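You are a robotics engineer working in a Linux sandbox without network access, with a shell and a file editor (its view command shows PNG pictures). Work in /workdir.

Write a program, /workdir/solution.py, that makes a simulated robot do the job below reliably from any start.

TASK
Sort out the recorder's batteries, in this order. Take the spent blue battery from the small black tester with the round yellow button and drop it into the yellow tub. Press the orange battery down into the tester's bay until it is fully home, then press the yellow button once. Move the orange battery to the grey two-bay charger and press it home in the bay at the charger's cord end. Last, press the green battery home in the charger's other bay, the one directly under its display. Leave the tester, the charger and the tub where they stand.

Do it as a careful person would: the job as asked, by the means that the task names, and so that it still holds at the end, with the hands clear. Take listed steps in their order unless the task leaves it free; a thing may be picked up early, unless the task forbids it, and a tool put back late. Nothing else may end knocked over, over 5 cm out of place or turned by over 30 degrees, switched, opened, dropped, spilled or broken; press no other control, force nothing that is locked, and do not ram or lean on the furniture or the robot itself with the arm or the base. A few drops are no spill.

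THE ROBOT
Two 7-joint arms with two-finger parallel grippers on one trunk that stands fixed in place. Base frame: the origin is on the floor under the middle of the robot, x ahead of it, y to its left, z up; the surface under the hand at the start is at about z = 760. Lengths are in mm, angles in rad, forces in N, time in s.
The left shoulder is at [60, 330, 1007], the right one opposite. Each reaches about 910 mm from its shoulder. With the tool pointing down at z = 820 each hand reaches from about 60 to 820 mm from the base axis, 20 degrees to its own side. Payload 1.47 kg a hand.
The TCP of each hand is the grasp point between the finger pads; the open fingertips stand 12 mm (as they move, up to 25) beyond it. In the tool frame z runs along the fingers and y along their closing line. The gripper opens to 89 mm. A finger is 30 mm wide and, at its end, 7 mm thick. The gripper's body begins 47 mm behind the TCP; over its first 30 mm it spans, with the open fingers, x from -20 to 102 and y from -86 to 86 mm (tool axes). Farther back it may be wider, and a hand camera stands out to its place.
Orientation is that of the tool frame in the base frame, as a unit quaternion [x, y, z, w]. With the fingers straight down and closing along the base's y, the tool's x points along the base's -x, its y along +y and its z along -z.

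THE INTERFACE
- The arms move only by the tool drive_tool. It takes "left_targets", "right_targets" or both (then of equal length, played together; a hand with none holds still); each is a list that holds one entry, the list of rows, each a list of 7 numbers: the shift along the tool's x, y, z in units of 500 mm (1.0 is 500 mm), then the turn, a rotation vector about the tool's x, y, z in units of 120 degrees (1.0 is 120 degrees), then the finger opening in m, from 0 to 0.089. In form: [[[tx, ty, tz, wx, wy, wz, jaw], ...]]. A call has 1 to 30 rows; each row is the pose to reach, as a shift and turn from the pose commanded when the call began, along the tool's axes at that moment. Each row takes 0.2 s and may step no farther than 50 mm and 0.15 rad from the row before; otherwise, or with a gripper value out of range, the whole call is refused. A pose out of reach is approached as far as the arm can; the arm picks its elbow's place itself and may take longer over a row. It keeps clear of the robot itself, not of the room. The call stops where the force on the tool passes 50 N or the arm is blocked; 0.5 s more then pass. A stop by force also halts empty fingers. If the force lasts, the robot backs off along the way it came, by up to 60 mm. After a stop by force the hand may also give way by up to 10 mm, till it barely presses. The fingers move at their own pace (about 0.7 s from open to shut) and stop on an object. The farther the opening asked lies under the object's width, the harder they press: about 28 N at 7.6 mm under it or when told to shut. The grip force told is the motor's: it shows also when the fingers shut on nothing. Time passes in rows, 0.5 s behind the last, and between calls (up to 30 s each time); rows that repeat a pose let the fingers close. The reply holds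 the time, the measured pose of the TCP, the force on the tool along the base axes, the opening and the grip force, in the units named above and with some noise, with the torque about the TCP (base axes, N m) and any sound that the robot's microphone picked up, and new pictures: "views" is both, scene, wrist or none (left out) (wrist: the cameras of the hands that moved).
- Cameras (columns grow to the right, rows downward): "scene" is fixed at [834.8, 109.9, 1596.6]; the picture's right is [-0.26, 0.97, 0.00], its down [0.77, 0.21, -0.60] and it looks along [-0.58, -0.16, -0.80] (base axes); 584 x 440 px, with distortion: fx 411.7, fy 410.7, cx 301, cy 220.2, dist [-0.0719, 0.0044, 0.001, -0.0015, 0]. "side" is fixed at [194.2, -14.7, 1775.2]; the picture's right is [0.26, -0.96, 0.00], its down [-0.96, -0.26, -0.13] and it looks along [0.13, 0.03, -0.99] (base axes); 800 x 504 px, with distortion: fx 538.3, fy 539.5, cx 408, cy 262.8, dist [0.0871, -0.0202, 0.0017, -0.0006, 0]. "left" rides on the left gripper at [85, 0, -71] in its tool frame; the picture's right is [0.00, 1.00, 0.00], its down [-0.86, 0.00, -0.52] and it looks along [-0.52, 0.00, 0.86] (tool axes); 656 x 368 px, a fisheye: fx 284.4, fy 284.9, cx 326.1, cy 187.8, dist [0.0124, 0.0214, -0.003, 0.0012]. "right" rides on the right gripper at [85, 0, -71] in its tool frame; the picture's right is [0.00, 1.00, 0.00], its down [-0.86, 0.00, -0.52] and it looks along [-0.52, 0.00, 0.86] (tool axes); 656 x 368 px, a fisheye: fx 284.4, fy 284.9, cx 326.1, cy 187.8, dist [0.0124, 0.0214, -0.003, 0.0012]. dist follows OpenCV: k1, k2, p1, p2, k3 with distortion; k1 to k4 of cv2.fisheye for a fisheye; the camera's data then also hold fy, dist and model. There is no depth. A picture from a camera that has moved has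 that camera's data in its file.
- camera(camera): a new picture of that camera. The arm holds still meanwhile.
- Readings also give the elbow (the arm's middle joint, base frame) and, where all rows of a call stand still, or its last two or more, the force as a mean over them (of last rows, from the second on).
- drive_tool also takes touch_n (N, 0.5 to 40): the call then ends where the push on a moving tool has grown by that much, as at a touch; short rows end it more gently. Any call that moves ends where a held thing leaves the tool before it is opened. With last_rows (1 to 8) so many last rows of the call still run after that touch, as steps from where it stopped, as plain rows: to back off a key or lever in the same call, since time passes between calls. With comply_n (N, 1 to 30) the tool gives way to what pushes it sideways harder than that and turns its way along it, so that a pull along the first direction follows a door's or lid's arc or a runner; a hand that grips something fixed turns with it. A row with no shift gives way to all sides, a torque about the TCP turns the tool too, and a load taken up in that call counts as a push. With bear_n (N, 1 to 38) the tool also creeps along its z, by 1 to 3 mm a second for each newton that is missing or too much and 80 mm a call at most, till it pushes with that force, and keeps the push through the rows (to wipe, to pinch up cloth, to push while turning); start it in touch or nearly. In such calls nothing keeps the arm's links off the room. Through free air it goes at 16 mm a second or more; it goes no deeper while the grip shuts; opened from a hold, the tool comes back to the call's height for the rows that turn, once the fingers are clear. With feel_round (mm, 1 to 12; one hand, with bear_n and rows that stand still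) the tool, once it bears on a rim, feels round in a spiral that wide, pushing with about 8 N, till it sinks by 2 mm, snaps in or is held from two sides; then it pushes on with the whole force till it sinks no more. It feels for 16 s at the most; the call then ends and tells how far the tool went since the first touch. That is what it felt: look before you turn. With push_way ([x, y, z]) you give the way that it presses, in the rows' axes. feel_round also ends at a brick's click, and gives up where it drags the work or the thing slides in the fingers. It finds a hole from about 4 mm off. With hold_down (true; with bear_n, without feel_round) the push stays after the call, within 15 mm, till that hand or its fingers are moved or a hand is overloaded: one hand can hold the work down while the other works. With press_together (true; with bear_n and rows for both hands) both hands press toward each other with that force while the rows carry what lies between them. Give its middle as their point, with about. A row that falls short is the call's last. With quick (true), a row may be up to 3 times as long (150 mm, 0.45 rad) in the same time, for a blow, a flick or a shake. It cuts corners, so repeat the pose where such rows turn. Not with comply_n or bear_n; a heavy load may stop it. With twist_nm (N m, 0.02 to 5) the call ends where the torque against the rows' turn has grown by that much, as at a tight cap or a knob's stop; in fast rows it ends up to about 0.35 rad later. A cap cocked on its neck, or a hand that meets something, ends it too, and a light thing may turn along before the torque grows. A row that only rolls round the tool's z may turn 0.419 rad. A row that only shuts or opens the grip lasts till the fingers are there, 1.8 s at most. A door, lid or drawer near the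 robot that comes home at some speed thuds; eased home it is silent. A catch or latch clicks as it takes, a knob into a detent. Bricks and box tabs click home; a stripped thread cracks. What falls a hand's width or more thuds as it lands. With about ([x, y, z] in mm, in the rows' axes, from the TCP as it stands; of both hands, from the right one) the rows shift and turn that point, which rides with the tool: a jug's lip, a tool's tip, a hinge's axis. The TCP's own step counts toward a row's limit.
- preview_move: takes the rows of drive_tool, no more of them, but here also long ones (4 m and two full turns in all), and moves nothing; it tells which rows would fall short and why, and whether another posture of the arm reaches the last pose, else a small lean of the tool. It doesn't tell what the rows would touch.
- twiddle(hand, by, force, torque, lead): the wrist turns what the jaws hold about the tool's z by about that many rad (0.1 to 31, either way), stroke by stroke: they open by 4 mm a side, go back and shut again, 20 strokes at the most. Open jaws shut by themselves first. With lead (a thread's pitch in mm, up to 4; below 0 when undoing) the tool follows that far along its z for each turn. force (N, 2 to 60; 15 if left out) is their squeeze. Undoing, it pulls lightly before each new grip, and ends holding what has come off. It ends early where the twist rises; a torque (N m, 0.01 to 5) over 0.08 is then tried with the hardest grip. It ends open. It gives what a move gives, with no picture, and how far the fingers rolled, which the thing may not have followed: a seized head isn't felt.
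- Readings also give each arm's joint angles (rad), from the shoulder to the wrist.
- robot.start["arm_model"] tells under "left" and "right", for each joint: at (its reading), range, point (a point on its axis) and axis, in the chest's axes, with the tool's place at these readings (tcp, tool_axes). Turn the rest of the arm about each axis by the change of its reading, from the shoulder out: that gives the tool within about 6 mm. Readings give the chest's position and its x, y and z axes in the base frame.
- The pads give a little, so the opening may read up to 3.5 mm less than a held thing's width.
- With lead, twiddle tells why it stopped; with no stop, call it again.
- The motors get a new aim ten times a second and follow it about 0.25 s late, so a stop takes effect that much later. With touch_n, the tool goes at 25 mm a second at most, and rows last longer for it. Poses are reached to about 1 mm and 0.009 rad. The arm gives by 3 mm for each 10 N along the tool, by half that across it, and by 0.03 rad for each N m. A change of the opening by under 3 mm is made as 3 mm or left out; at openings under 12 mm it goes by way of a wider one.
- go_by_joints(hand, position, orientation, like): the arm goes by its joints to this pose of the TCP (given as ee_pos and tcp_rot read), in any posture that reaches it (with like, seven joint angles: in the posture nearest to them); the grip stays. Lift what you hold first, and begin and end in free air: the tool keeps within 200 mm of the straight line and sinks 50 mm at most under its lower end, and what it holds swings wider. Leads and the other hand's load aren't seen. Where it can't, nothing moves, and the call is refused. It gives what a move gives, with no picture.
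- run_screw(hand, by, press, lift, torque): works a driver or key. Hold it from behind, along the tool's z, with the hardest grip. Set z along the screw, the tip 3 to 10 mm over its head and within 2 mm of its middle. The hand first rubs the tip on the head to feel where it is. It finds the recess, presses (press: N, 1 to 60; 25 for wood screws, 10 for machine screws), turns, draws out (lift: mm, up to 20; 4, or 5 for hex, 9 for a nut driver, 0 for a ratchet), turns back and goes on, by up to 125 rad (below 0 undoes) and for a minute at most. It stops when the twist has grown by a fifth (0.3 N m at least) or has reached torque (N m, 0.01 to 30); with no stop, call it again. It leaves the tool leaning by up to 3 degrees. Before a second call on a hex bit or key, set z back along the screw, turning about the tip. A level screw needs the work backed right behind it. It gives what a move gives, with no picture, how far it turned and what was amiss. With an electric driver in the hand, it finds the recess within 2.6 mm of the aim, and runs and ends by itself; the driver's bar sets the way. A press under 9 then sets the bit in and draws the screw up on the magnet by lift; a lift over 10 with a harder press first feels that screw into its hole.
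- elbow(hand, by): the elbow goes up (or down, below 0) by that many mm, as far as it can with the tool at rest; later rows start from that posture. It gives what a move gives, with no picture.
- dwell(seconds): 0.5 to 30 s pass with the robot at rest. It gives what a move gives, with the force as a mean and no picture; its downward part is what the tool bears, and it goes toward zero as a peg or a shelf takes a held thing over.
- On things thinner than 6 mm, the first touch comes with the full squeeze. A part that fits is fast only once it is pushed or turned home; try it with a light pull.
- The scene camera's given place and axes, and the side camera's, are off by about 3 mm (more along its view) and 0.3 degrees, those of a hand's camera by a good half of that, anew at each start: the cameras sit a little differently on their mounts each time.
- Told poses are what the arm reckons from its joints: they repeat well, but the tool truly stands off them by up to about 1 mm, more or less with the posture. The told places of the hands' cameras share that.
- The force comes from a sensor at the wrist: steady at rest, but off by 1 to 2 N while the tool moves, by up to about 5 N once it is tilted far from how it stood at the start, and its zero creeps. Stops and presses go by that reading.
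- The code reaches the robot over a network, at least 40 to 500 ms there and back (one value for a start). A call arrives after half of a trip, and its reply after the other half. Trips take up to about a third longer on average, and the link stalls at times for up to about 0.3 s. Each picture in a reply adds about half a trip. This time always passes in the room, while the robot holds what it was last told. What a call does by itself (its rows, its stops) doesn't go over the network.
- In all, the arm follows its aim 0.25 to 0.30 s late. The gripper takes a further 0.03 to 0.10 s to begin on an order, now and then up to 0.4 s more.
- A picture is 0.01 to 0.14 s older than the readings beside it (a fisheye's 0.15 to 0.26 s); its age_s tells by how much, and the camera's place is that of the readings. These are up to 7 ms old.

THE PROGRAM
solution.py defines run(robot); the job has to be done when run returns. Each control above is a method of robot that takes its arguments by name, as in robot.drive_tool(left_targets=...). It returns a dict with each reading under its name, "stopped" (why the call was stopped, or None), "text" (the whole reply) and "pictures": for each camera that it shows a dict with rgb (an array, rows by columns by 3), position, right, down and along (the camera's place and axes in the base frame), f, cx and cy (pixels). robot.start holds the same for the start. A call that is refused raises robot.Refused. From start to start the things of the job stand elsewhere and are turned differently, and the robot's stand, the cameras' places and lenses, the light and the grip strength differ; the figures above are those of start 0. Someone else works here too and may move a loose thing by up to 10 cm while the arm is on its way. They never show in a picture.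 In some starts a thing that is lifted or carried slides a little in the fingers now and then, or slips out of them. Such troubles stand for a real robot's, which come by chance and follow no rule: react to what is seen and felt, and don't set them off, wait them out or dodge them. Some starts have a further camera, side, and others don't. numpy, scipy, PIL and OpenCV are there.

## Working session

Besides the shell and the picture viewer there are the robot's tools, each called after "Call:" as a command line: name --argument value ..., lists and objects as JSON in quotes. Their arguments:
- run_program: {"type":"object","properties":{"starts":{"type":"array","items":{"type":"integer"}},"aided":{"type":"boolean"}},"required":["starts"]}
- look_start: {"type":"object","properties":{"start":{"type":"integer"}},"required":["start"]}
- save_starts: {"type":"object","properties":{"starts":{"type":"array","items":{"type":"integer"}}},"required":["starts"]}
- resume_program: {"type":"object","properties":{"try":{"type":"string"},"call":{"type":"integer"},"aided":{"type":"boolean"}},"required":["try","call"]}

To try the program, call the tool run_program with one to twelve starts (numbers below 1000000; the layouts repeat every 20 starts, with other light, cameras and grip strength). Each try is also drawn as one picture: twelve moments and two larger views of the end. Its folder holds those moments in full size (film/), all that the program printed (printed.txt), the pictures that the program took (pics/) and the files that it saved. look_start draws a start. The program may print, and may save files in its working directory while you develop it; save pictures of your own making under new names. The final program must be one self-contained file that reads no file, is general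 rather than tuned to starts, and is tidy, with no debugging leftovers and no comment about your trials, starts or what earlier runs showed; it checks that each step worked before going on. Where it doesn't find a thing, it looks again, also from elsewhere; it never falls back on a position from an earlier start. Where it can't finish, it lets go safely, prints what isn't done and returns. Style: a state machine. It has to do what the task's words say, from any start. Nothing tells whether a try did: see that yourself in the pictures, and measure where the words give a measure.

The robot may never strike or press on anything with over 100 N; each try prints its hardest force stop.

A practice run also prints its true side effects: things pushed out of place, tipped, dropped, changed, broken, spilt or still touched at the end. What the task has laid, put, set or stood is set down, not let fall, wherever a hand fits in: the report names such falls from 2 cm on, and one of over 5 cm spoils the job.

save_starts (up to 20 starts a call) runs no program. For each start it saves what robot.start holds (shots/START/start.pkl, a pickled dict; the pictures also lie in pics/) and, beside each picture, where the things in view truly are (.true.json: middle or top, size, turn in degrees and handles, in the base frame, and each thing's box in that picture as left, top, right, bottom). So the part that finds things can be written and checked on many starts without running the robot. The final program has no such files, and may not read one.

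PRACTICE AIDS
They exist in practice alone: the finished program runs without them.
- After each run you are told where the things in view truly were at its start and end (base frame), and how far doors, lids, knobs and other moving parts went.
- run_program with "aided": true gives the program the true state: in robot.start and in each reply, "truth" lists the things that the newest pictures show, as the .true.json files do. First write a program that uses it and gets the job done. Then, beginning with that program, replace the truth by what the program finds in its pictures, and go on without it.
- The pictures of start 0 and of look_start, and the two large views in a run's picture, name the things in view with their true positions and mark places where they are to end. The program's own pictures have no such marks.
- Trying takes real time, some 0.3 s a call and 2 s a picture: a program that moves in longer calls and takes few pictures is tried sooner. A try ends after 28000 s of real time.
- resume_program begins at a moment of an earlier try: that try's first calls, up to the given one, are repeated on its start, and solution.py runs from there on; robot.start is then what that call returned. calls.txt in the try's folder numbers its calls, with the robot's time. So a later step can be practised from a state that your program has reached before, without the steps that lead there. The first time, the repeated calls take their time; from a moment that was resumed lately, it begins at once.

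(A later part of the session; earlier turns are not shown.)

Call:
run_program --starts '[88,89,90,91,92,93]'

```text
start 88: the program ran to its end; ended at 447 s after 258 calls; force stops 0; side effects: none; picture: runs/042_start88/film.png
truly, at the start (base frame, mm): alkaline battery middle [519.0, -90.0, 779.0], turned 90.0 degrees; used battery tub middle [338.0, -71.0, 803.0], turned -107.0 degrees; rechargeable battery middle [448.0, -60.0, 767.0], turned 149.0 degrees; tester bay top [519.0, -90.0, 771.0], turned 90.0 degrees; test key middle [549.0, -69.0, 781.0], slid to -0.0 (shut 0.0, open 1.0); rear charger bay top [437.0, 48.0, 777.0], turned 94.0 degrees; rechargeable battery middle [576.0, 122.0, 767.0], turned -25.0 degrees; front charger bay top [459.0, 50.0, 777.0], turned 94.0 degrees; card backup drive plug middle [287.0, 208.0, 828.0], turned 90.0 degrees; battery charger plug middle [287.0, 112.0, 828.0], turned 90.0 degrees; copy key middle [504.0, 248.0, 792.0], slid to -0.0 (shut 0.0, open 1.0); card backup drive middle [480.0, 250.0, 776.0], turned 85.0 degrees; card backup drive cord middle [350.0, 232.0, 768.0]; battery charger middle [465.0, 50.0, 773.0], turned 94.0 degrees; battery charger cord middle [344.0, 81.0, 768.0]; headphones middle [371.0, -250.0, 800.0], turned 90.0 degrees
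truly, at the end (base frame, mm): alkaline battery middle [335.0, -71.0, 771.0], turned 129.0 degrees; used battery tub middle [339.0, -72.0, 803.0], turned -107.0 degrees; rechargeable battery middle [438.0, 44.0, 785.0], turned 93.0 degrees; tester bay top [518.0, -89.0, 771.0], turned 90.0 degrees; test key middle [548.0, -68.0, 781.0], slid to -0.0 (shut 0.0, open 1.0); rear charger bay top [437.0, 45.0, 777.0], turned 93.0 degrees; rechargeable battery middle [460.0, 46.0, 785.0], turned 93.0 degrees; front charger bay top [459.0, 46.0, 777.0], turned 93.0 degrees; card backup drive plug middle [287.0, 208.0, 828.0], turned 90.0 degrees; headphones middle [371.0, -250.0, 800.0], turned 90.0 degrees; card backup drive cord middle [350.0, 232.0, 768.0]; headphone cable middle [379.0, -469.0, 762.0]; copy key middle [504.0, 248.0, 792.0], slid to -0.0 (shut 0.0, open 1.0); battery charger plug middle [287.0, 112.0, 828.0], turned 90.0 degrees; card backup drive middle [480.0, 250.0, 776.0], turned 85.0 degrees; headphone plug middle [496.0, -540.0, 764.0], turned 90.0 degrees
truly, parts that move: test key slides from 0 (shut) to 1 (open) mm: -0 at the start, -0 to 0.6 on the way, -0 at the end; copy key slides from 0 (shut) to 1 (open) mm: -0 at the start, -0 to -0 on the way, -0 at the end
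GRASP: the battery slipped out of the fingers
The job is done.

start 89: the program ran to its end; ended at 430 s after 248 calls; force stops 0; side effects: none; picture: runs/042_start89/film.png
truly, at the start (base frame, mm): alkaline battery middle [519.0, -90.0, 779.0], turned 90.0 degrees; used battery tub middle [295.0, -24.0, 803.0], turned -62.0 degrees; rechargeable battery middle [424.0, -41.0, 767.0], turned 72.0 degrees; tester bay top [519.0, -90.0, 771.0], turned 90.0 degrees; test key middle [549.0, -69.0, 781.0], slid to -0.0 (shut 0.0, open 1.0); rear charger bay top [437.0, 48.0, 777.0], turned 94.0 degrees; rechargeable battery middle [609.0, 95.0, 767.0], turned -83.0 degrees; front charger bay top [459.0, 50.0, 777.0], turned 94.0 degrees; card backup drive plug middle [287.0, 208.0, 828.0], turned 90.0 degrees; battery charger plug middle [287.0, 112.0, 828.0], turned 90.0 degrees; card backup drive cord middle [350.0, 232.0, 768.0]; headphones middle [371.0, -250.0, 800.0], turned 90.0 degrees; battery charger cord middle [344.0, 81.0, 768.0]; copy key middle [504.0, 248.0, 792.0], slid to -0.0 (shut 0.0, open 1.0); card backup drive middle [480.0, 250.0, 776.0], turned 85.0 degrees; battery charger middle [465.0, 50.0, 773.0], turned 94.0 degrees
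truly, at the end (base frame, mm): alkaline battery middle [288.0, -12.0, 771.0], turned 151.0 degrees; used battery tub middle [294.0, -23.0, 803.0], turned -62.0 degrees; rechargeable battery middle [438.0, 48.0, 785.0], turned 94.0 degrees; tester bay top [519.0, -91.0, 771.0], turned 90.0 degrees; test key middle [549.0, -70.0, 781.0], slid to -0.0 (shut 0.0, open 1.0); rear charger bay top [438.0, 47.0, 777.0], turned 94.0 degrees; rechargeable battery middle [460.0, 49.0, 785.0], turned 94.0 degrees; front charger bay top [460.0, 49.0, 777.0], turned 94.0 degrees; card backup drive plug middle [287.0, 208.0, 828.0], turned 90.0 degrees; headphones middle [371.0, -250.0, 800.0], turned 90.0 degrees; card backup drive cord middle [350.0, 232.0, 768.0]; headphone cable middle [379.0, -470.0, 762.0]; copy key middle [504.0, 248.0, 792.0], slid to -0.0 (shut 0.0, open 1.0); battery charger plug middle [287.0, 112.0, 828.0], turned 90.0 degrees; card backup drive middle [480.0, 250.0, 776.0], turned 85.0 degrees; headphone plug middle [496.0, -540.0, 764.0], turned 90.0 degrees
truly, parts that move: test key slides from 0 (shut) to 1 (open) mm: -0 at the start, -0 to 1.1 on the way, -0 at the end; copy key slides from 0 (shut) to 1 (open) mm: -0 at the start, -0 to -0 on the way, -0 at the end
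DROP: the battery slipped out of the fingers
DROP: the battery slipped out of the fingers
GRASP: the battery slipped out of the fingers
The job is done.

start 90: the program ran to its end; ended at 306 s after 146 calls; force stops 0; side effects: cell on the floor; picture: runs/042_start90/film.png
truly, at the start (base frame, mm): alkaline battery middle [519.0, -140.0, 779.0], turned 90.0 degrees; used battery tub middle [313.0, -121.0, 803.0], turned -65.0 degrees; rechargeable battery middle [432.0, -81.0, 767.0], turned 42.0 degrees; tester bay top [519.0, -140.0, 771.0], turned 90.0 degrees; test key middle [549.0, -119.0, 781.0], slid to -0.0 (shut 0.0, open 1.0); rear charger bay top [437.0, -2.0, 777.0], turned 94.0 degrees; rechargeable battery middle [492.0, 115.0, 767.0], turned 171.0 degrees; front charger bay top [459.0, 0.0, 777.0], turned 94.0 degrees; battery charger plug middle [287.0, 62.0, 828.0], turned 90.0 degrees; headphones middle [371.0, -300.0, 800.0], turned 90.0 degrees; card backup drive plug middle [287.0, 158.0, 828.0], turned 90.0 degrees; battery tester middle [540.0, -140.0, 770.0], turned 90.0 degrees; battery charger cord middle [344.0, 31.0, 768.0]; battery charger middle [465.0, 0.0, 773.0], turned 94.0 degrees; card backup drive cord middle [350.0, 182.0, 768.0]; copy key middle [504.0, 198.0, 792.0], slid to -0.0 (shut 0.0, open 1.0)
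truly, at the end (base frame, mm): alkaline battery middle [1540.0, 318.0, 7.0], turned -161.0 degrees; used battery tub middle [313.0, -121.0, 803.0], turned -65.0 degrees; rechargeable battery middle [432.0, -81.0, 767.0], turned 42.0 degrees; tester bay top [516.0, -140.0, 771.0], turned 91.0 degrees; test key middle [545.0, -118.0, 781.0], slid to -0.0 (shut 0.0, open 1.0); rear charger bay top [437.0, -2.0, 777.0], turned 94.0 degrees; rechargeable battery middle [492.0, 115.0, 767.0], turned 171.0 degrees; front charger bay top [459.0, 0.0, 777.0], turned 94.0 degrees; headphones middle [371.0, -300.0, 800.0], turned 90.0 degrees; card backup drive plug middle [287.0, 158.0, 828.0], turned 90.0 degrees; card backup drive cord middle [350.0, 182.0, 768.0]; headphone cable middle [379.0, -519.0, 762.0]; copy key middle [504.0, 198.0, 792.0], slid to -0.0 (shut 0.0, open 1.0); card backup drive middle [480.0, 200.0, 776.0], turned 85.0 degrees; battery charger plug middle [287.0, 62.0, 828.0], turned 90.0 degrees; headphone plug middle [496.0, -590.0, 764.0], turned 90.0 degrees
truly, parts that move: test key slides from 0 (shut) to 1 (open) mm: -0 at the start, -0 to -0 on the way, -0 at the end; copy key slides from 0 (shut) to 1 (open) mm: -0 at the start, -0 to -0 on the way, -0 at the end; card flap turns from 0 (shut) to 140 (open) degrees: -0 at the start, -0 to -0 on the way, -0 at the end; record key slides from 0 (shut) to 1 (open) mm: -0 at the start, -0 to -0 on the way, -0 at the end; power switch slides from 0 (shut) to 9 (open) mm: 0 at the start, 0 to 0 on the way, 0 at the end; play key slides from 0 (shut) to 1 (open) mm: -0 at the start, -0 to -0 on the way, -0 at the end; level rocker turns from 0 (shut) to 8 (open) degrees: -0 at the start, -0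 to -0 on the way, -0 at the end; lock wheel turns from 0 (shut) to 180 (open) degrees: -0 at the start, -0 to -0 on the way, -0 at the end
DROP: the battery slipped out of the fingers
DROP: the battery slipped out of the fingers
FIND_CELL: the blue battery is not to be seen
FIND_CELL: the blue battery is not to be seen
Not done: drop the blue battery into the tub.
Not done: press the orange battery home in the tester.
Not done: press the yellow button once.
Not done: press the orange battery home at the cord end.
Not done: press the green battery home under the display.

start 91: the program ran to its end; ended at 468 s after 241 calls; force stops 0; side effects: none; picture: runs/042_start91/film.png
truly, at the start (base frame, mm): alkaline battery middle [519.0, -140.0, 779.0], turned 90.0 degrees; used battery tub middle [287.0, -161.0, 803.0], turned 91.0 degrees; rechargeable battery middle [394.0, -139.0, 767.0], turned 102.0 degrees; tester bay top [519.0, -140.0, 771.0], turned 90.0 degrees; test key middle [549.0, -119.0, 781.0], slid to -0.0 (shut 0.0, open 1.0); rear charger bay top [437.0, -2.0, 777.0], turned 94.0 degrees; rechargeable battery middle [548.0, 120.0, 767.0], turned 21.0 degrees; front charger bay top [459.0, 0.0, 777.0], turned 94.0 degrees; battery charger plug middle [287.0, 62.0, 828.0], turned 90.0 degrees; card backup drive plug middle [287.0, 158.0, 828.0], turned 90.0 degrees; headphones middle [371.0, -300.0, 800.0], turned 90.0 degrees; battery charger cord middle [344.0, 31.0, 768.0]; copy key middle [504.0, 198.0, 792.0], slid to -0.0 (shut 0.0, open 1.0); card backup drive cord middle [350.0, 182.0, 768.0]; battery charger middle [465.0, 0.0, 773.0], turned 94.0 degrees; card backup drive middle [480.0, 200.0, 776.0],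 turned 85.0 degrees
truly, at the end (base frame, mm): alkaline battery middle [288.0, -164.0, 771.0], turned 128.0 degrees; used battery tub middle [287.0, -161.0, 803.0], turned 91.0 degrees; rechargeable battery middle [438.0, -2.0, 785.0], turned 94.0 degrees; tester bay top [517.0, -140.0, 771.0], turned 90.0 degrees; test key middle [547.0, -119.0, 781.0], slid to -0.0 (shut 0.0, open 1.0); rear charger bay top [438.0, -2.0, 777.0], turned 94.0 degrees; rechargeable battery middle [460.0, -1.0, 785.0], turned 94.0 degrees; front charger bay top [460.0, 0.0, 777.0], turned 94.0 degrees; headphones middle [371.0, -300.0, 800.0], turned 90.0 degrees; card backup drive plug middle [287.0, 158.0, 828.0], turned 90.0 degrees; card backup drive cord middle [350.0, 182.0, 768.0]; headphone cable middle [379.0, -520.0, 762.0]; copy key middle [504.0, 198.0, 792.0], slid to -0.0 (shut 0.0, open 1.0); card backup drive middle [480.0, 200.0, 776.0], turned 85.0 degrees; battery charger plug middle [287.0, 62.0, 828.0], turned 90.0 degrees; headphone plug middle [496.0, -590.0, 764.0], turned 90.0 degrees
truly, parts that move: test key slides from 0 (shut) to 1 (open) mm: -0 at the start, -0 to 0.8 on the way, -0 at the end; copy key slides from 0 (shut) to 1 (open) mm: -0 at the start, -0 to -0 on the way, -0 at the end
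DROP: the battery slipped out of the fingers
DROP: the battery slipped out of the fingers
DROP: the battery slipped out of the fingers
The job is done.

start 92: the program ran to its end; ended at 506 s after 258 calls; force stops 0; side effects: none; picture: runs/042_start92/film.png
truly, at the start (base frame, mm): alkaline battery middle [519.0, -140.0, 779.0], turned 90.0 degrees; used battery tub middle [329.0, -82.0, 803.0], turned -72.0 degrees; rechargeable battery middle [450.0, -133.0, 767.0], turned -125.0 degrees; tester bay top [519.0, -140.0, 771.0], turned 90.0 degrees; test key middle [549.0, -119.0, 781.0], slid to -0.0 (shut 0.0, open 1.0); rear charger bay top [437.0, -2.0, 777.0], turned 94.0 degrees; rechargeable battery middle [569.0, 56.0, 767.0], turned -44.0 degrees; front charger bay top [459.0, 0.0, 777.0], turned 94.0 degrees; battery charger plug middle [287.0, 62.0, 828.0], turned 90.0 degrees; card backup drive plug middle [287.0, 158.0, 828.0], turned 90.0 degrees; headphones middle [371.0, -300.0, 800.0], turned 90.0 degrees; battery charger cord middle [344.0, 31.0, 768.0]; card backup drive cord middle [350.0, 182.0, 768.0]; copy key middle [504.0, 198.0, 792.0], slid to -0.0 (shut 0.0, open 1.0); battery charger middle [465.0, 0.0, 773.0], turned 94.0 degrees; card backup drive middle [480.0, 200.0, 776.0], turned 85.0 degrees
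truly, at the end (base frame, mm): alkaline battery middle [333.0, -90.0, 771.0], turned 130.0 degrees; used battery tub middle [329.0, -82.0, 803.0], turned -72.0 degrees; rechargeable battery middle [439.0, -2.0, 785.0], turned 95.0 degrees; tester bay top [518.0, -139.0, 771.0], turned 93.0 degrees; test key middle [547.0, -117.0, 781.0], slid to -0.0 (shut 0.0, open 1.0); rear charger bay top [439.0, -2.0, 777.0], turned 94.0 degrees; rechargeable battery middle [461.0, 0.0, 785.0], turned 94.0 degrees; front charger bay top [461.0, 0.0, 777.0], turned 94.0 degrees; headphones middle [371.0, -300.0, 800.0], turned 90.0 degrees; card backup drive plug middle [287.0, 158.0, 828.0], turned 90.0 degrees; card backup drive cord middle [350.0, 182.0, 768.0]; headphone cable middle [379.0, -519.0, 762.0]; copy key middle [504.0, 198.0, 792.0], slid to -0.0 (shut 0.0, open 1.0); card backup drive middle [480.0, 200.0, 776.0], turned 85.0 degrees; battery charger plug middle [287.0, 62.0, 828.0], turned 90.0 degrees; headphone plug middle [496.0, -590.0, 764.0], turned 90.0 degrees
truly, parts that move: test key slides from 0 (shut) to 1 (open) mm: -0 at the start, -0 to 0.6 on the way, -0 at the end; copy key slides from 0 (shut) to 1 (open) mm: -0 at the start, -0 to -0 on the way, -0 at the end
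SET_ASIDE: the battery slipped out of the fingers
INSERT: the battery slipped out of the fingers
The job is done.

start 93: the program ran to its end; ended at 481 s after 243 calls; force stops 0; side effects: none; picture: runs/042_start93/film.png
truly, at the start (base frame, mm): alkaline battery middle [469.0, -190.0, 779.0], turned 90.0 degrees; used battery tub middle [232.0, -146.0, 803.0], turned 76.0 degrees; rechargeable battery middle [349.0, -170.0, 767.0], turned 133.0 degrees; tester bay top [469.0, -190.0, 771.0], turned 90.0 degrees; test key middle [499.0, -169.0, 781.0], slid to -0.0 (shut 0.0, open 1.0); rear charger bay top [387.0, -52.0, 777.0], turned 94.0 degrees; rechargeable battery middle [467.0, 64.0, 767.0], turned -123.0 degrees; front charger bay top [409.0, -50.0, 777.0], turned 94.0 degrees; battery charger plug middle [237.0, 12.0, 828.0], turned 90.0 degrees; card backup drive plug middle [237.0, 108.0, 828.0], turned 90.0 degrees; copy key middle [454.0, 148.0, 792.0], slid to -0.0 (shut 0.0, open 1.0); battery charger middle [415.0, -50.0, 773.0], turned 94.0 degrees; card backup drive middle [430.0, 150.0, 776.0], turned 85.0 degrees; battery charger cord middle [294.0, -19.0, 768.0]; card backup drive cord middle [300.0, 132.0, 768.0]; headphones middle [321.0, -350.0, 800.0], turned 90.0 degrees
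truly, at the end (base frame, mm): alkaline battery middle [231.0, -148.0, 771.0], turned 133.0 degrees; used battery tub middle [233.0, -147.0, 803.0], turned 76.0 degrees; rechargeable battery middle [387.0, -52.0, 785.0], turned 95.0 degrees; tester bay top [470.0, -190.0, 771.0], turned 91.0 degrees; test key middle [500.0, -168.0, 781.0], slid to -0.0 (shut 0.0, open 1.0); rear charger bay top [387.0, -52.0, 777.0], turned 94.0 degrees; rechargeable battery middle [409.0, -51.0, 785.0], turned 94.0 degrees; front charger bay top [409.0, -50.0, 777.0], turned 94.0 degrees; headphones middle [321.0, -350.0, 800.0], turned 90.0 degrees; card backup drive plug middle [237.0, 108.0, 828.0], turned 90.0 degrees; copy key middle [454.0, 149.0, 792.0], slid to -0.0 (shut 0.0, open 1.0); card backup drive middle [430.0, 151.0, 776.0], turned 86.0 degrees; card backup drive cord middle [300.0, 132.0, 768.0]; battery tester middle [491.0, -190.0, 770.0], turned 91.0 degrees; headphone cable middle [329.0, -569.0, 762.0]; battery tray middle [580.0, 250.0, 767.0], turned 90.0 degrees
truly, parts that move: test key slides from 0 (shut) to 1 (open) mm: -0 at the start, -0 to 0.8 on the way, -0 at the end; copy key slides from 0 (shut) to 1 (open) mm: -0 at the start, -0 to -0 on the way, -0 at the end; power switch slides from 0 (shut) to 9 (open) mm: 0 at the start, 0 to 0 on the way, 0 at the end
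DROP: the battery slipped out of the fingers
DROP: the battery slipped out of the fingers
INSERT: the battery slipped out of the fingers
The job is done.
```

```bash
cd /workdir && cat src/c_things.py src/d_hand.py
```

```text
# ---------------------------------------------------------------- the things of the job

class Thing:
    """What the search and the fit need to know of a thing.

    `parts` are patches whose colours `score` judges; `anchor` lies on one of the `seeds`.
    `outline` holds the edge pieces that `measure` looks for. The search tries the heights
    in `levels`, and a sighting counts if its score and support reach `sure`.
    """
    symmetry, anchor = 360, (0.0, 0.0)

    def plain(self, view, point):
        return view.rgb

    def seeds(self, plan):
        return pale_spots(plan)

    def parallax(self, pose, view):
        return np.zeros(5)

    def edges(self, pose, view):
        middle, along, across = np.moveaxis(np.array(self.outline), 1, 0)
        turn = axes_of(pose).T
        return Edges(placed(pose, middle), along @ turn, across @ turn)


class Tub(Thing):
    """A round yellow tub. Its pose is that of its rim."""
    name, height, radius, symmetry = 'tub', 85.0, 50.5, 10
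    levels, sure, spread = (TABLE + height,), (0.45, 0.5), (8, 8, 1.0, 1e-4, 1e-4)
    outline = disc_edges(0, 0, radius, 0, 24)
    parts = [piece[:1] for ring in (35, 45, 55) for piece in disc_edges(0, 0, ring, 0, 24)]

    @staticmethod
    def yellow(colours):
        return np.clip((tone(colours) @ [-2.2, 1.0] - 0.3) / 0.3, 0, 1)

    def seeds(self, plan):
        return cv2.blur(np.nan_to_num(self.yellow(plan)), (55, 55)) > 0.5

    def score(self, colours):
        yellow = np.nan_to_num(self.yellow(colours), nan=0.3)
        return 1.6 * (yellow[:48].mean(0) - 0.6 * yellow[48:].mean(0) - 0.25)

    def measure(self, view, edges, reach):
        offsets = np.arange(-1.5 * reach, 1.5 * reach + 0.01, 0.25)
        return peaks(-slopes(view, edges, offsets) @ [0.0, 1.0, -1.0], offsets, 4.0)

    def top(self, pose, u, v, margin):
        return TABLE + self.height * (np.hypot(u, v) < self.radius + 1.5 * margin)

    def shows_blue(self, view, pose):
        """Whether something much bluer than the tub lies on its floor."""
        floor = patch(-36, 36, -36, 36, 1.0)
        floor = floor[np.linalg.norm(floor, axis=1) < 36] + np.r_[pose[:2], TABLE + 12]
        red, _, blue = view.sample(floor[None], cv2.blur(view.rgb, (3, 3)))[0].T
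        return np.sum(blue > 0.55 * red + 1) > 120


class Device(Thing):
    """A flat box with a pale display and battery bays. Its pose is that of its top face."""
    spread, recess = (5, 5, 2.5, 0.15, 1e-4), 2.45

    def plain(self, view, point):
        """The picture without the display's lettering."""
        size = max(2, round(4.5 / view.grain(point)))
        return grey_closing(view.rgb, (size, size, 1))

    def measure(self, view, edges, reach):
        offsets = np.arange(-reach, reach + 0.01, 0.15)
        return peaks(-slopes(view, edges, offsets)[..., :2].mean(2), offsets, 2.0)

    def top(self, pose, u, v, margin):
        return TABLE + self.height * (np.maximum(abs(u) - self.half[0], abs(v) - self.half[1]) < margin)

    def seat(self, pose, bay):
        """The pose of a cell that is home in this bay."""
        x, y, _ = placed(pose, (0, self.bays[bay], 0))
        return np.array([x, y, TABLE + self.height - self.recess, pose[3], 0.0])


class Tester(Device):
    name, height, half = 'tester', 20.8, (36.0, 37.5)
    levels, sure, bays = (TABLE + height,), (0.6, 0.75), {'bay': 21.2}
    display, key, anchor = (-30.4, 6.1, -17.45, -1.05), (21.0, -9.25), (-12.0, -9.0)
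    outline = box_edges(*display) + disc_edges(*key, 7.6, 1.0, 4)
    parts = [patch(-28, -14, -15, -3, 4), patch(-10, 4, -15, -3, 4), patch(17, 25, -13, -5, 4),
             patch(-28, -4, 3, 9, 6), patch(4, 28, 3, 9, 6), patch(-28, -4, -22, -22, 6),
             patch(4, 28, -22, -22, 6), patch(9.7, 9.7, -15, -3, 4)]

    def score(self, colours):
        light = colours[..., 1]
        screen, key, case = light[:2].min(0), colours[2], light[3:].max(0)
        yellow = tone(key - colours[:2].mean(0))
        return grade([(screen - case) / 0.5, (key[:, 1] - case) / 0.4,
                      yellow[:, 1] / 0.5, (0.4 - np.abs(yellow[:, 0] - 0.17)) / 0.25,
                      (0.45 - np.linalg.norm(tone(colours[3:].mean(0)) - WHITE, axis=1)) / 0.2,
                      (0.55 - np.linalg.norm(tone(colours[:2].mean(0)) - WHITE, axis=1)) / 0.2])

    def top(self, pose, u, v, margin):
        """The button counts as tall, so that the fingers keep off it."""
        button = np.hypot(u - self.key[0], v - self.key[1]) < 8 + margin
        return super().top(pose, u, v, margin) + 8 * button

    def shows_reading(self, view, pose):
        light = view.sample(placed(pose, patch(-28, 4, -15, -3.5, 0.7))[None])[0, :, 1]
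        return np.percentile(light, 8) < 0.65 * np.percentile(light, 80)


class Charger(Device):
    name, height, half = 'charger', 27.0, (37.5, 52.5)
    levels, sure, bays = (TABLE + height,), (0.5, 0.63), {'cord bay': 27.8, 'display bay': 5.75}
    display, anchor = (-20.1, 20.1, -32.3, -14.1), (0.0, -23.0)
    outline = box_edges(*display) + [piece for v in bays.values()
                                     for piece in box_edges(-25.6, 25.6, v - 7.7, v + 7.7, False)]
    parts = [patch(-18, -2, -30, -16, 4), patch(2, 18, -30, -16, 4),
             patch(-29, -24, -30, -16, 5), patch(24, 29, -30, -16, 5),
             patch(-24, 24, -38, -38, 6), patch(-24, 24, -8, -8, 6),
             patch(-24, 24, 16.8, 16.8, 6), patch(-28, 28, 42, 42, 7),
             patch(-22, 14, 1, 11, 5), patch(-22, 14, 23, 33, 5)]

    def score(self, colours):
        light = colours[..., 1]
        case, rib = colours[2:8], colours[6]
        grey = np.linalg.norm(tone(case) - WHITE, axis=2)
        bays = np.linalg.norm(colours[8:] - rib, axis=2)
        return grade([(light[:2].min(0) - light[2:6].max(0)) / 0.25,
                      (0.4 - np.sort(grey, axis=0)[-2]) / 0.2, (0.6 - grey.max(0)) / 0.2,
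                      (0.9 - np.ptp(light[2:8], axis=0)) / 0.4, bays.min(0) / 0.25,
                      (1.25 - light[:2].mean(0) + light[2:6].mean(0)) / 0.3])


class Cell(Thing):
    """An AA cell: a coloured sleeve with a white cap at its plus end."""
    length, radius = 50.3, 7.15
    levels, sure = (TABLE + 8, TABLE + 26), (0.6, 0.7)
    slices, cap_from, cap_to, anchor = (-19.0, -8.0, 3.0, 10.0, 19.5), 15.4, 23.7, (19.5, 0.0)
    spread = (5, 5, 4, 0.15, 1e-4)
    stretches = ((-22, -11), (-10, 1), (2, 12), (17.5, 21.5))
    parts = ([patch(*stretch, -4.5, 4.5, 3) for stretch in stretches]
             + [patch(*stretch, v, v, 3) for stretch in stretches for v in (-11.5, 11.5)]
             + [patch(29, 29, -5, 5), patch(-29.5, -29.5, -5, 5)])

    def __init__(self, name, hue):
        self.name = name
        self.hue = np.array([np.cos(np.radians(hue)), np.sin(np.radians(hue))])

    def parallax(self, pose, view):
        """How far the cell truly lies along its axis from where its top side makes it seem."""
        u, sight = axes_of(pose)[:, 0], view.position - pose[:3]
        return np.r_[u * 0.85 * self.radius * (sight @ u) / np.linalg.norm(np.cross(u, sight)), 0, 0]

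    def score(self, colours):
        """The sleeve's tint is judged against the cap, which is ivory unless overexposed."""
        sleeve, cap = colours[:3], colours[3]
        tint = tone(sleeve) - np.maximum(tone(cap), WHITE + (0, 0.05))
        pure = tint @ self.hue - 2.5 * np.abs(tint @ [-self.hue[1], self.hue[0]])
        shine = (sleeve.mean(0) - cap).max(1)
        rise = sleeve[[0, 0, 1, 1, 2, 2, 0]] - colours[[4, 5, 6, 7, 8, 9, 13]]
        flanks = np.maximum(rise.max(2), tone(rise) @ self.hue)
        return grade([pure.min(0) / 0.25,
                      ((tone(sleeve) - WHITE) @ self.hue).min(0) / 0.15,
                      (shine + 0.75) / 0.3, (0.4 - shine) / 0.25,
                      (0.55 - np.linalg.norm(tone(cap) - WHITE, axis=1)) / 0.25,
                      second_least(cap[:, 2] - colours[10:13, :, 2]) / 0.5,
                      second_least(flanks[:6]) / 0.4, flanks[6] / 0.35,
                      (0.7 - np.ptp(sleeve.max(2), axis=0)) / 0.4])

    def edges(self, pose, view):
        """First slices of the axis, each with a flank to either side; then the cross edges."""
        u = axes_of(pose)[:, 0]
        side = unit(np.cross(u, view.position - pose[:3]))
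        front = np.cross(side, u)
        pieces = [(at * u, 4 * u, side) for at in self.slices]
        for at, way in ((self.cap_from, -u), (self.cap_to, u), (-self.length / 2, -u)):
            pieces += [(at * u + self.radius * (0.87 * front + lateral * side), 2 * side, way)
                       for lateral in (-0.5, 0.5)]
        middle, along, across = np.moveaxis(np.array(pieces), 1, 0)
        return Edges(pose[:3] + middle, along, across)

    def measure(self, view, edges, reach):
        count, step = len(self.slices), self.radius / 40
        inner = int(reach / step)
        offsets = step * np.arange(-inner - 40, inner + 41)
        slope = slopes(view, edges, offsets, streak=3.5)
        strength = np.linalg.norm(slope, axis=2) + 1e-6
        flanks = 2 / (1 / strength[:count, :-80] + 1 / strength[:count, 80:])
        cap = -slope[count:-2, 40:-40, 0 if self.hue[1] < -0.5 else 2]
        return peaks(np.vstack([flanks, cap, strength[-2:, 40:-40]]), offsets[40:-40], 3.0)

    def top(self, pose, u, v, margin):
        inside = np.maximum(abs(u) - self.length / 2, abs(v) - self.radius) < margin - 3
        return np.where(inside, pose[2] + self.radius, TABLE)


TESTER, CHARGER, TUB = Tester(), Charger(), Tub()
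BLUE, ORANGE, GREEN = Cell('blue battery', -119), Cell('orange battery', 60), Cell('green battery', 176)


# ---------------------------------------------------------------- the hands

class Trouble(Exception):
    """A step did not work."""


class Slipped(Trouble):
    """The held cell has left the fingers."""


class OutOfReach(Trouble):
    """The arm does not get to a pose."""


class Lost(Trouble):
    """A thing is nowhere to be seen."""


class Stance(namedtuple('Stance', 'position heading lean')):
    """A pose of the tool, fingers down. Its camera side faces `heading`, raised by `lean`."""

    @property
    def axes(self):
        return Rotation.from_euler('ZXY', [self.heading, np.pi, self.lean]).as_matrix()

    def placed(self, local):
        return self.position + local @ self.axes.T

    def shifted(self, shift):
        return self._replace(position=self.position + shift)

    def backed(self, distance):
        return self.shifted(-distance * self.axes[:, 2])

    def at_height(self, z):
        return self._replace(position=np.r_[self.position[:2], z])


def looking_at(point, z, heading, lean):
    """The stance at height z that has a point well in its picture, clear of the fingers."""
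    axes = Stance(point[:3], heading, lean).axes
    camera, sight = axes @ CAMERA, axes @ [-0.26, 0.0, 1.0]
    return Stance(point[:3] - camera + sight * (z + camera[2] - point[2]) / sight[2], heading, lean)


def fingertip(opening):
    """How far the fingertips stand beyond the TCP; they swing on an arc."""
    return np.sqrt(55.0 ** 2 - (opening / 2 - 8.94) ** 2) - 30.04


class Linkage:
    """An arm's kinematics, to tell beforehand what it reaches and how its wrist stands there."""

    def __init__(self, start, side):
        model = start['arm_model'][side]
        chest, origin = np.array(start['chest axes']), np.array(start['chest position'])
        self.rest, self.limits = np.array(model['at']), np.array(model['range'])
        self.points = np.array(model['point']) @ chest + origin
        self.pivots = unit(np.array(model['axis']) @ chest)
        self.sense = np.sign(self.pivots[0, 2])
        self.tcp = np.array(model['tcp']) @ chest + origin
        self.tool = Rotation.from_matrix((np.array(model['tool_axes']) @ chest).T).as_matrix()

    def forward(self, joints):
        turn, shift, pivots, points = np.eye(3), np.zeros(3), [], []
        steps = Rotation.from_rotvec(self.pivots * (joints - self.rest)[:, None]).as_matrix()
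        for pivot, point, step in zip(self.pivots, self.points, steps):
            pivots.append(turn @ pivot)
            points.append(turn @ point + shift)
            shift, turn = shift + turn @ (point - step @ point), turn @ step
        tcp, pivots = turn @ self.tcp + shift, np.array(pivots)
        return tcp, turn @ self.tool, np.vstack([np.cross(pivots, tcp - points).T / 300, pivots.T])

    def solve(self, stance):
        """Joint angles for a stance with the elbow upright, or None."""
        ahead, aside, _ = stance.position - self.points[0]
        bearing, axes = np.arctan2(aside, ahead), stance.axes
        twist = wrap(bearing - stance.heading)
        joints = np.array([self.sense * bearing, 0, 0, 2, 0, 1.2, self.sense * twist])
        for _ in range(30):
            tcp, tool, jacobian = self.forward(joints)
            error = np.r_[(stance.position - tcp) / 300,
                          Rotation.from_matrix(axes @ tool.T).as_rotvec(), -joints[2]]
            if np.abs(error).max() < 2e-3:
                joints[6] = wrap(joints[6])
                inside = (joints > self.limits[:, 0]) & (joints < self.limits[:, 1])
                return joints if inside[:6].all() else None
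            jacobian = np.vstack([jacobian, np.eye(7)[2]])
            step = np.linalg.solve(jacobian.T @ jacobian + 1e-4 * np.eye(7), jacobian.T @ error)
            joints += step * min(1.0, 0.4 / np.abs(step).max())
        return None


class Hand:
    """One arm with its gripper and camera. Every move starts from the measured pose."""

    def __init__(self, robot, side):
        self.robot, self.side = robot, side
        self.linkage = Linkage(robot.start, side)
        self.shoulder = self.linkage.points[0]
        self.rest = Stance(np.array([330.0, np.sign(self.shoulder[1]) * 350, 1050.0]), 0.0, 0.0)
        self.camera, self.hold, self.clicks = Camera(robot, side), None, 0
        self.read(robot.start)
        self.jaw = min(self.width, 89.0)

    def read(self, reply):
        self.reply = reply
        self.clicks += reply['text'].count('click')
        self.position = np.array(reply[f'{self.side}_ee_pos'], float)
        self.axes = Rotation.from_quat(reply[f'{self.side}_tcp_rot']).as_matrix()
        self.joints = np.array(reply[f'{self.side}_joint angles'], float)
        self.width = reply[f'{self.side}_width']
        if self.hold and self.width < self.hold.width - 5:
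            self.hold = None
            raise Slipped('the battery slipped out of the fingers')

    @property
    def stance(self):
        heading = np.arctan2(self.axes[0, 1], -self.axes[1, 1])
        return Stance(self.position, heading, np.arcsin(self.axes[2, 0]))

    def distance(self, point):
        return np.linalg.norm(point[:2] - self.shoulder[:2])

    def bearing(self, point):
        """The heading at which the wrist stands mid-range over this point."""
        return np.arctan2(point[1] - self.shoulder[1], point[0] - self.shoulder[0])

    def reaches(self, stance, spare=0.3):
        """Whether the arm gets to a stance, with this much of the wrist's turn to spare."""
        joints = self.linkage.solve(stance)
        return joints is not None and abs(joints[6]) < self.linkage.limits[6, 1] - spare

    def easiest(self, stance_at):
        """The stance, among those of any heading, that is reached with the least strain."""
        def strain(stance):
            cramped = max(0.0, 330 - self.distance(stance.position)) / 40
            twist = abs(wrap(stance.heading - self.bearing(stance.position)))
            return cramped ** 2 + twist + 0.5 * abs(wrap(stance.heading - self.stance.heading))

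        for stance in sorted(map(stance_at, np.radians(np.arange(0, 360, 20))), key=strain):
            if self.reaches(stance):
                return stance
        raise OutOfReach(f'the {self.side} arm does not reach there')

    def turn_to(self, stance):
        """The change of heading that leads to a stance without passing the wrist's stop."""
        turn = wrap(stance.heading - self.stance.heading)
        joints = self.linkage.solve(stance)
        if joints is None:
            return turn
        wanted = (self.joints[6] - joints[6]) * self.linkage.sense
        return turn + 2 * np.pi * round((wanted - turn) / (2 * np.pi))

    def line(self, goal, step, count=None):
        """Stances along the straight way to `goal`: `count`, or else at most `step` apart."""
        here, turn = self.stance, self.turn_to(goal)
        shift, tilt = goal.position - here.position, goal.lean - here.lean
        count = count or int(max(np.linalg.norm(shift) / step, np.hypot(turn, tilt) / 0.135)) + 1
        return [Stance(here.position + shift * k, here.heading + turn * k, here.lean + tilt * k)
                for k in np.arange(1, count + 1) / count]

    def send(self, shifts, turns, **options):
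        rows = np.c_[shifts / 500, turns * 1.5 / np.pi, np.full(len(shifts), self.jaw / 1000)]
        self.read(self.robot.drive_tool(**{f'{self.side}_targets': [rows.tolist()]}, **options))

    def nudge(self, *depths):
        """Shift along the fingers only, on top of whatever push they already give."""
        self.send(np.outer(depths, [0, 0, 1]), np.zeros((len(depths), 3)))

    def drive(self, path, **options):
        """One call through the stances. Tells whether it was stopped."""
        shifts = np.array([stance.position - self.position for stance in path]) @ self.axes
        turns = Rotation.from_matrix([self.axes.T @ stance.axes for stance in path]).as_rotvec()
        self.send(shifts, turns, **options)
        stopped = bool(self.reply['stopped'])
        if stopped and self.hold:
            self.wait(1.0)
        if not stopped and np.linalg.norm(path[-1].position - self.position) > 10:
            raise OutOfReach(f'the {self.side} arm fell short')
        return stopped

    def follow(self, path):
        for part in np.array_split(np.arange(len(path)), -(-len(path) // 22)):
            if self.drive([path[k] for k in part]):
                raise Trouble(f'the {self.side} arm was stopped')

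    def move(self, goal, step=35.0):
        self.follow(self.line(goal, step))

    def rise(self, z):
        """Draw back along the fingers till the TCP is at least this high."""
        if self.position[2] < z - 3:
            here = self.stance
            self.move(here.backed((z - self.position[2]) / np.cos(here.lean)), 20.0)

    def travel(self, goal):
        """Go up, across and down, so that the hand passes over everything."""
        way = np.linalg.norm(goal.position - self.position) + 100 * np.abs(goal.axes - self.axes).max()
        if way > 20:
            self.rise(CLEAR)
            if goal.position[2] < CLEAR - 8:
                self.move(goal.at_height(CLEAR))
        self.move(goal)

    def straighten(self):
        """Go to rest by the joints, which sets the elbow upright and unwinds the wrist."""
        self.rise(CLEAR + 60)
        self.read(self.robot.go_by_joints(
            hand=self.side, position=self.rest.position.tolist(),
            orientation=Rotation.from_matrix(self.rest.axes).as_quat().tolist(),
            like=self.linkage.solve(self.rest).tolist()))

    def park(self):
        if np.linalg.norm(self.position - self.rest.position) > 20:
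            self.travel(self.rest)

    def feel(self, goal, force, slow):
        """Advance to `goal`, slowly for the last `slow` mm. Tells whether something pushed back."""
        near = goal.backed(slow)
        path = self.line(near, 25.0) if (near.position - self.position) @ goal.axes[:, 2] > 1 else []
        path += [goal.backed(back) for back in np.linspace(slow, 0, int(slow / 1.2) + 1)[1:]]
        return self.drive(path, touch_n=force)

    def grip(self, jaw):
        self.jaw = jaw
        self.drive([self.stance] * 5)

    def release(self, jaw):
        self.hold = None
        self.grip(jaw)

    def wait(self, seconds):
        self.read(self.robot.dwell(seconds=seconds))

    def look(self):
        """A picture from the hand's camera, taken once the arm is at rest."""
        self.wait(0.5)
        return self.camera.view()
```

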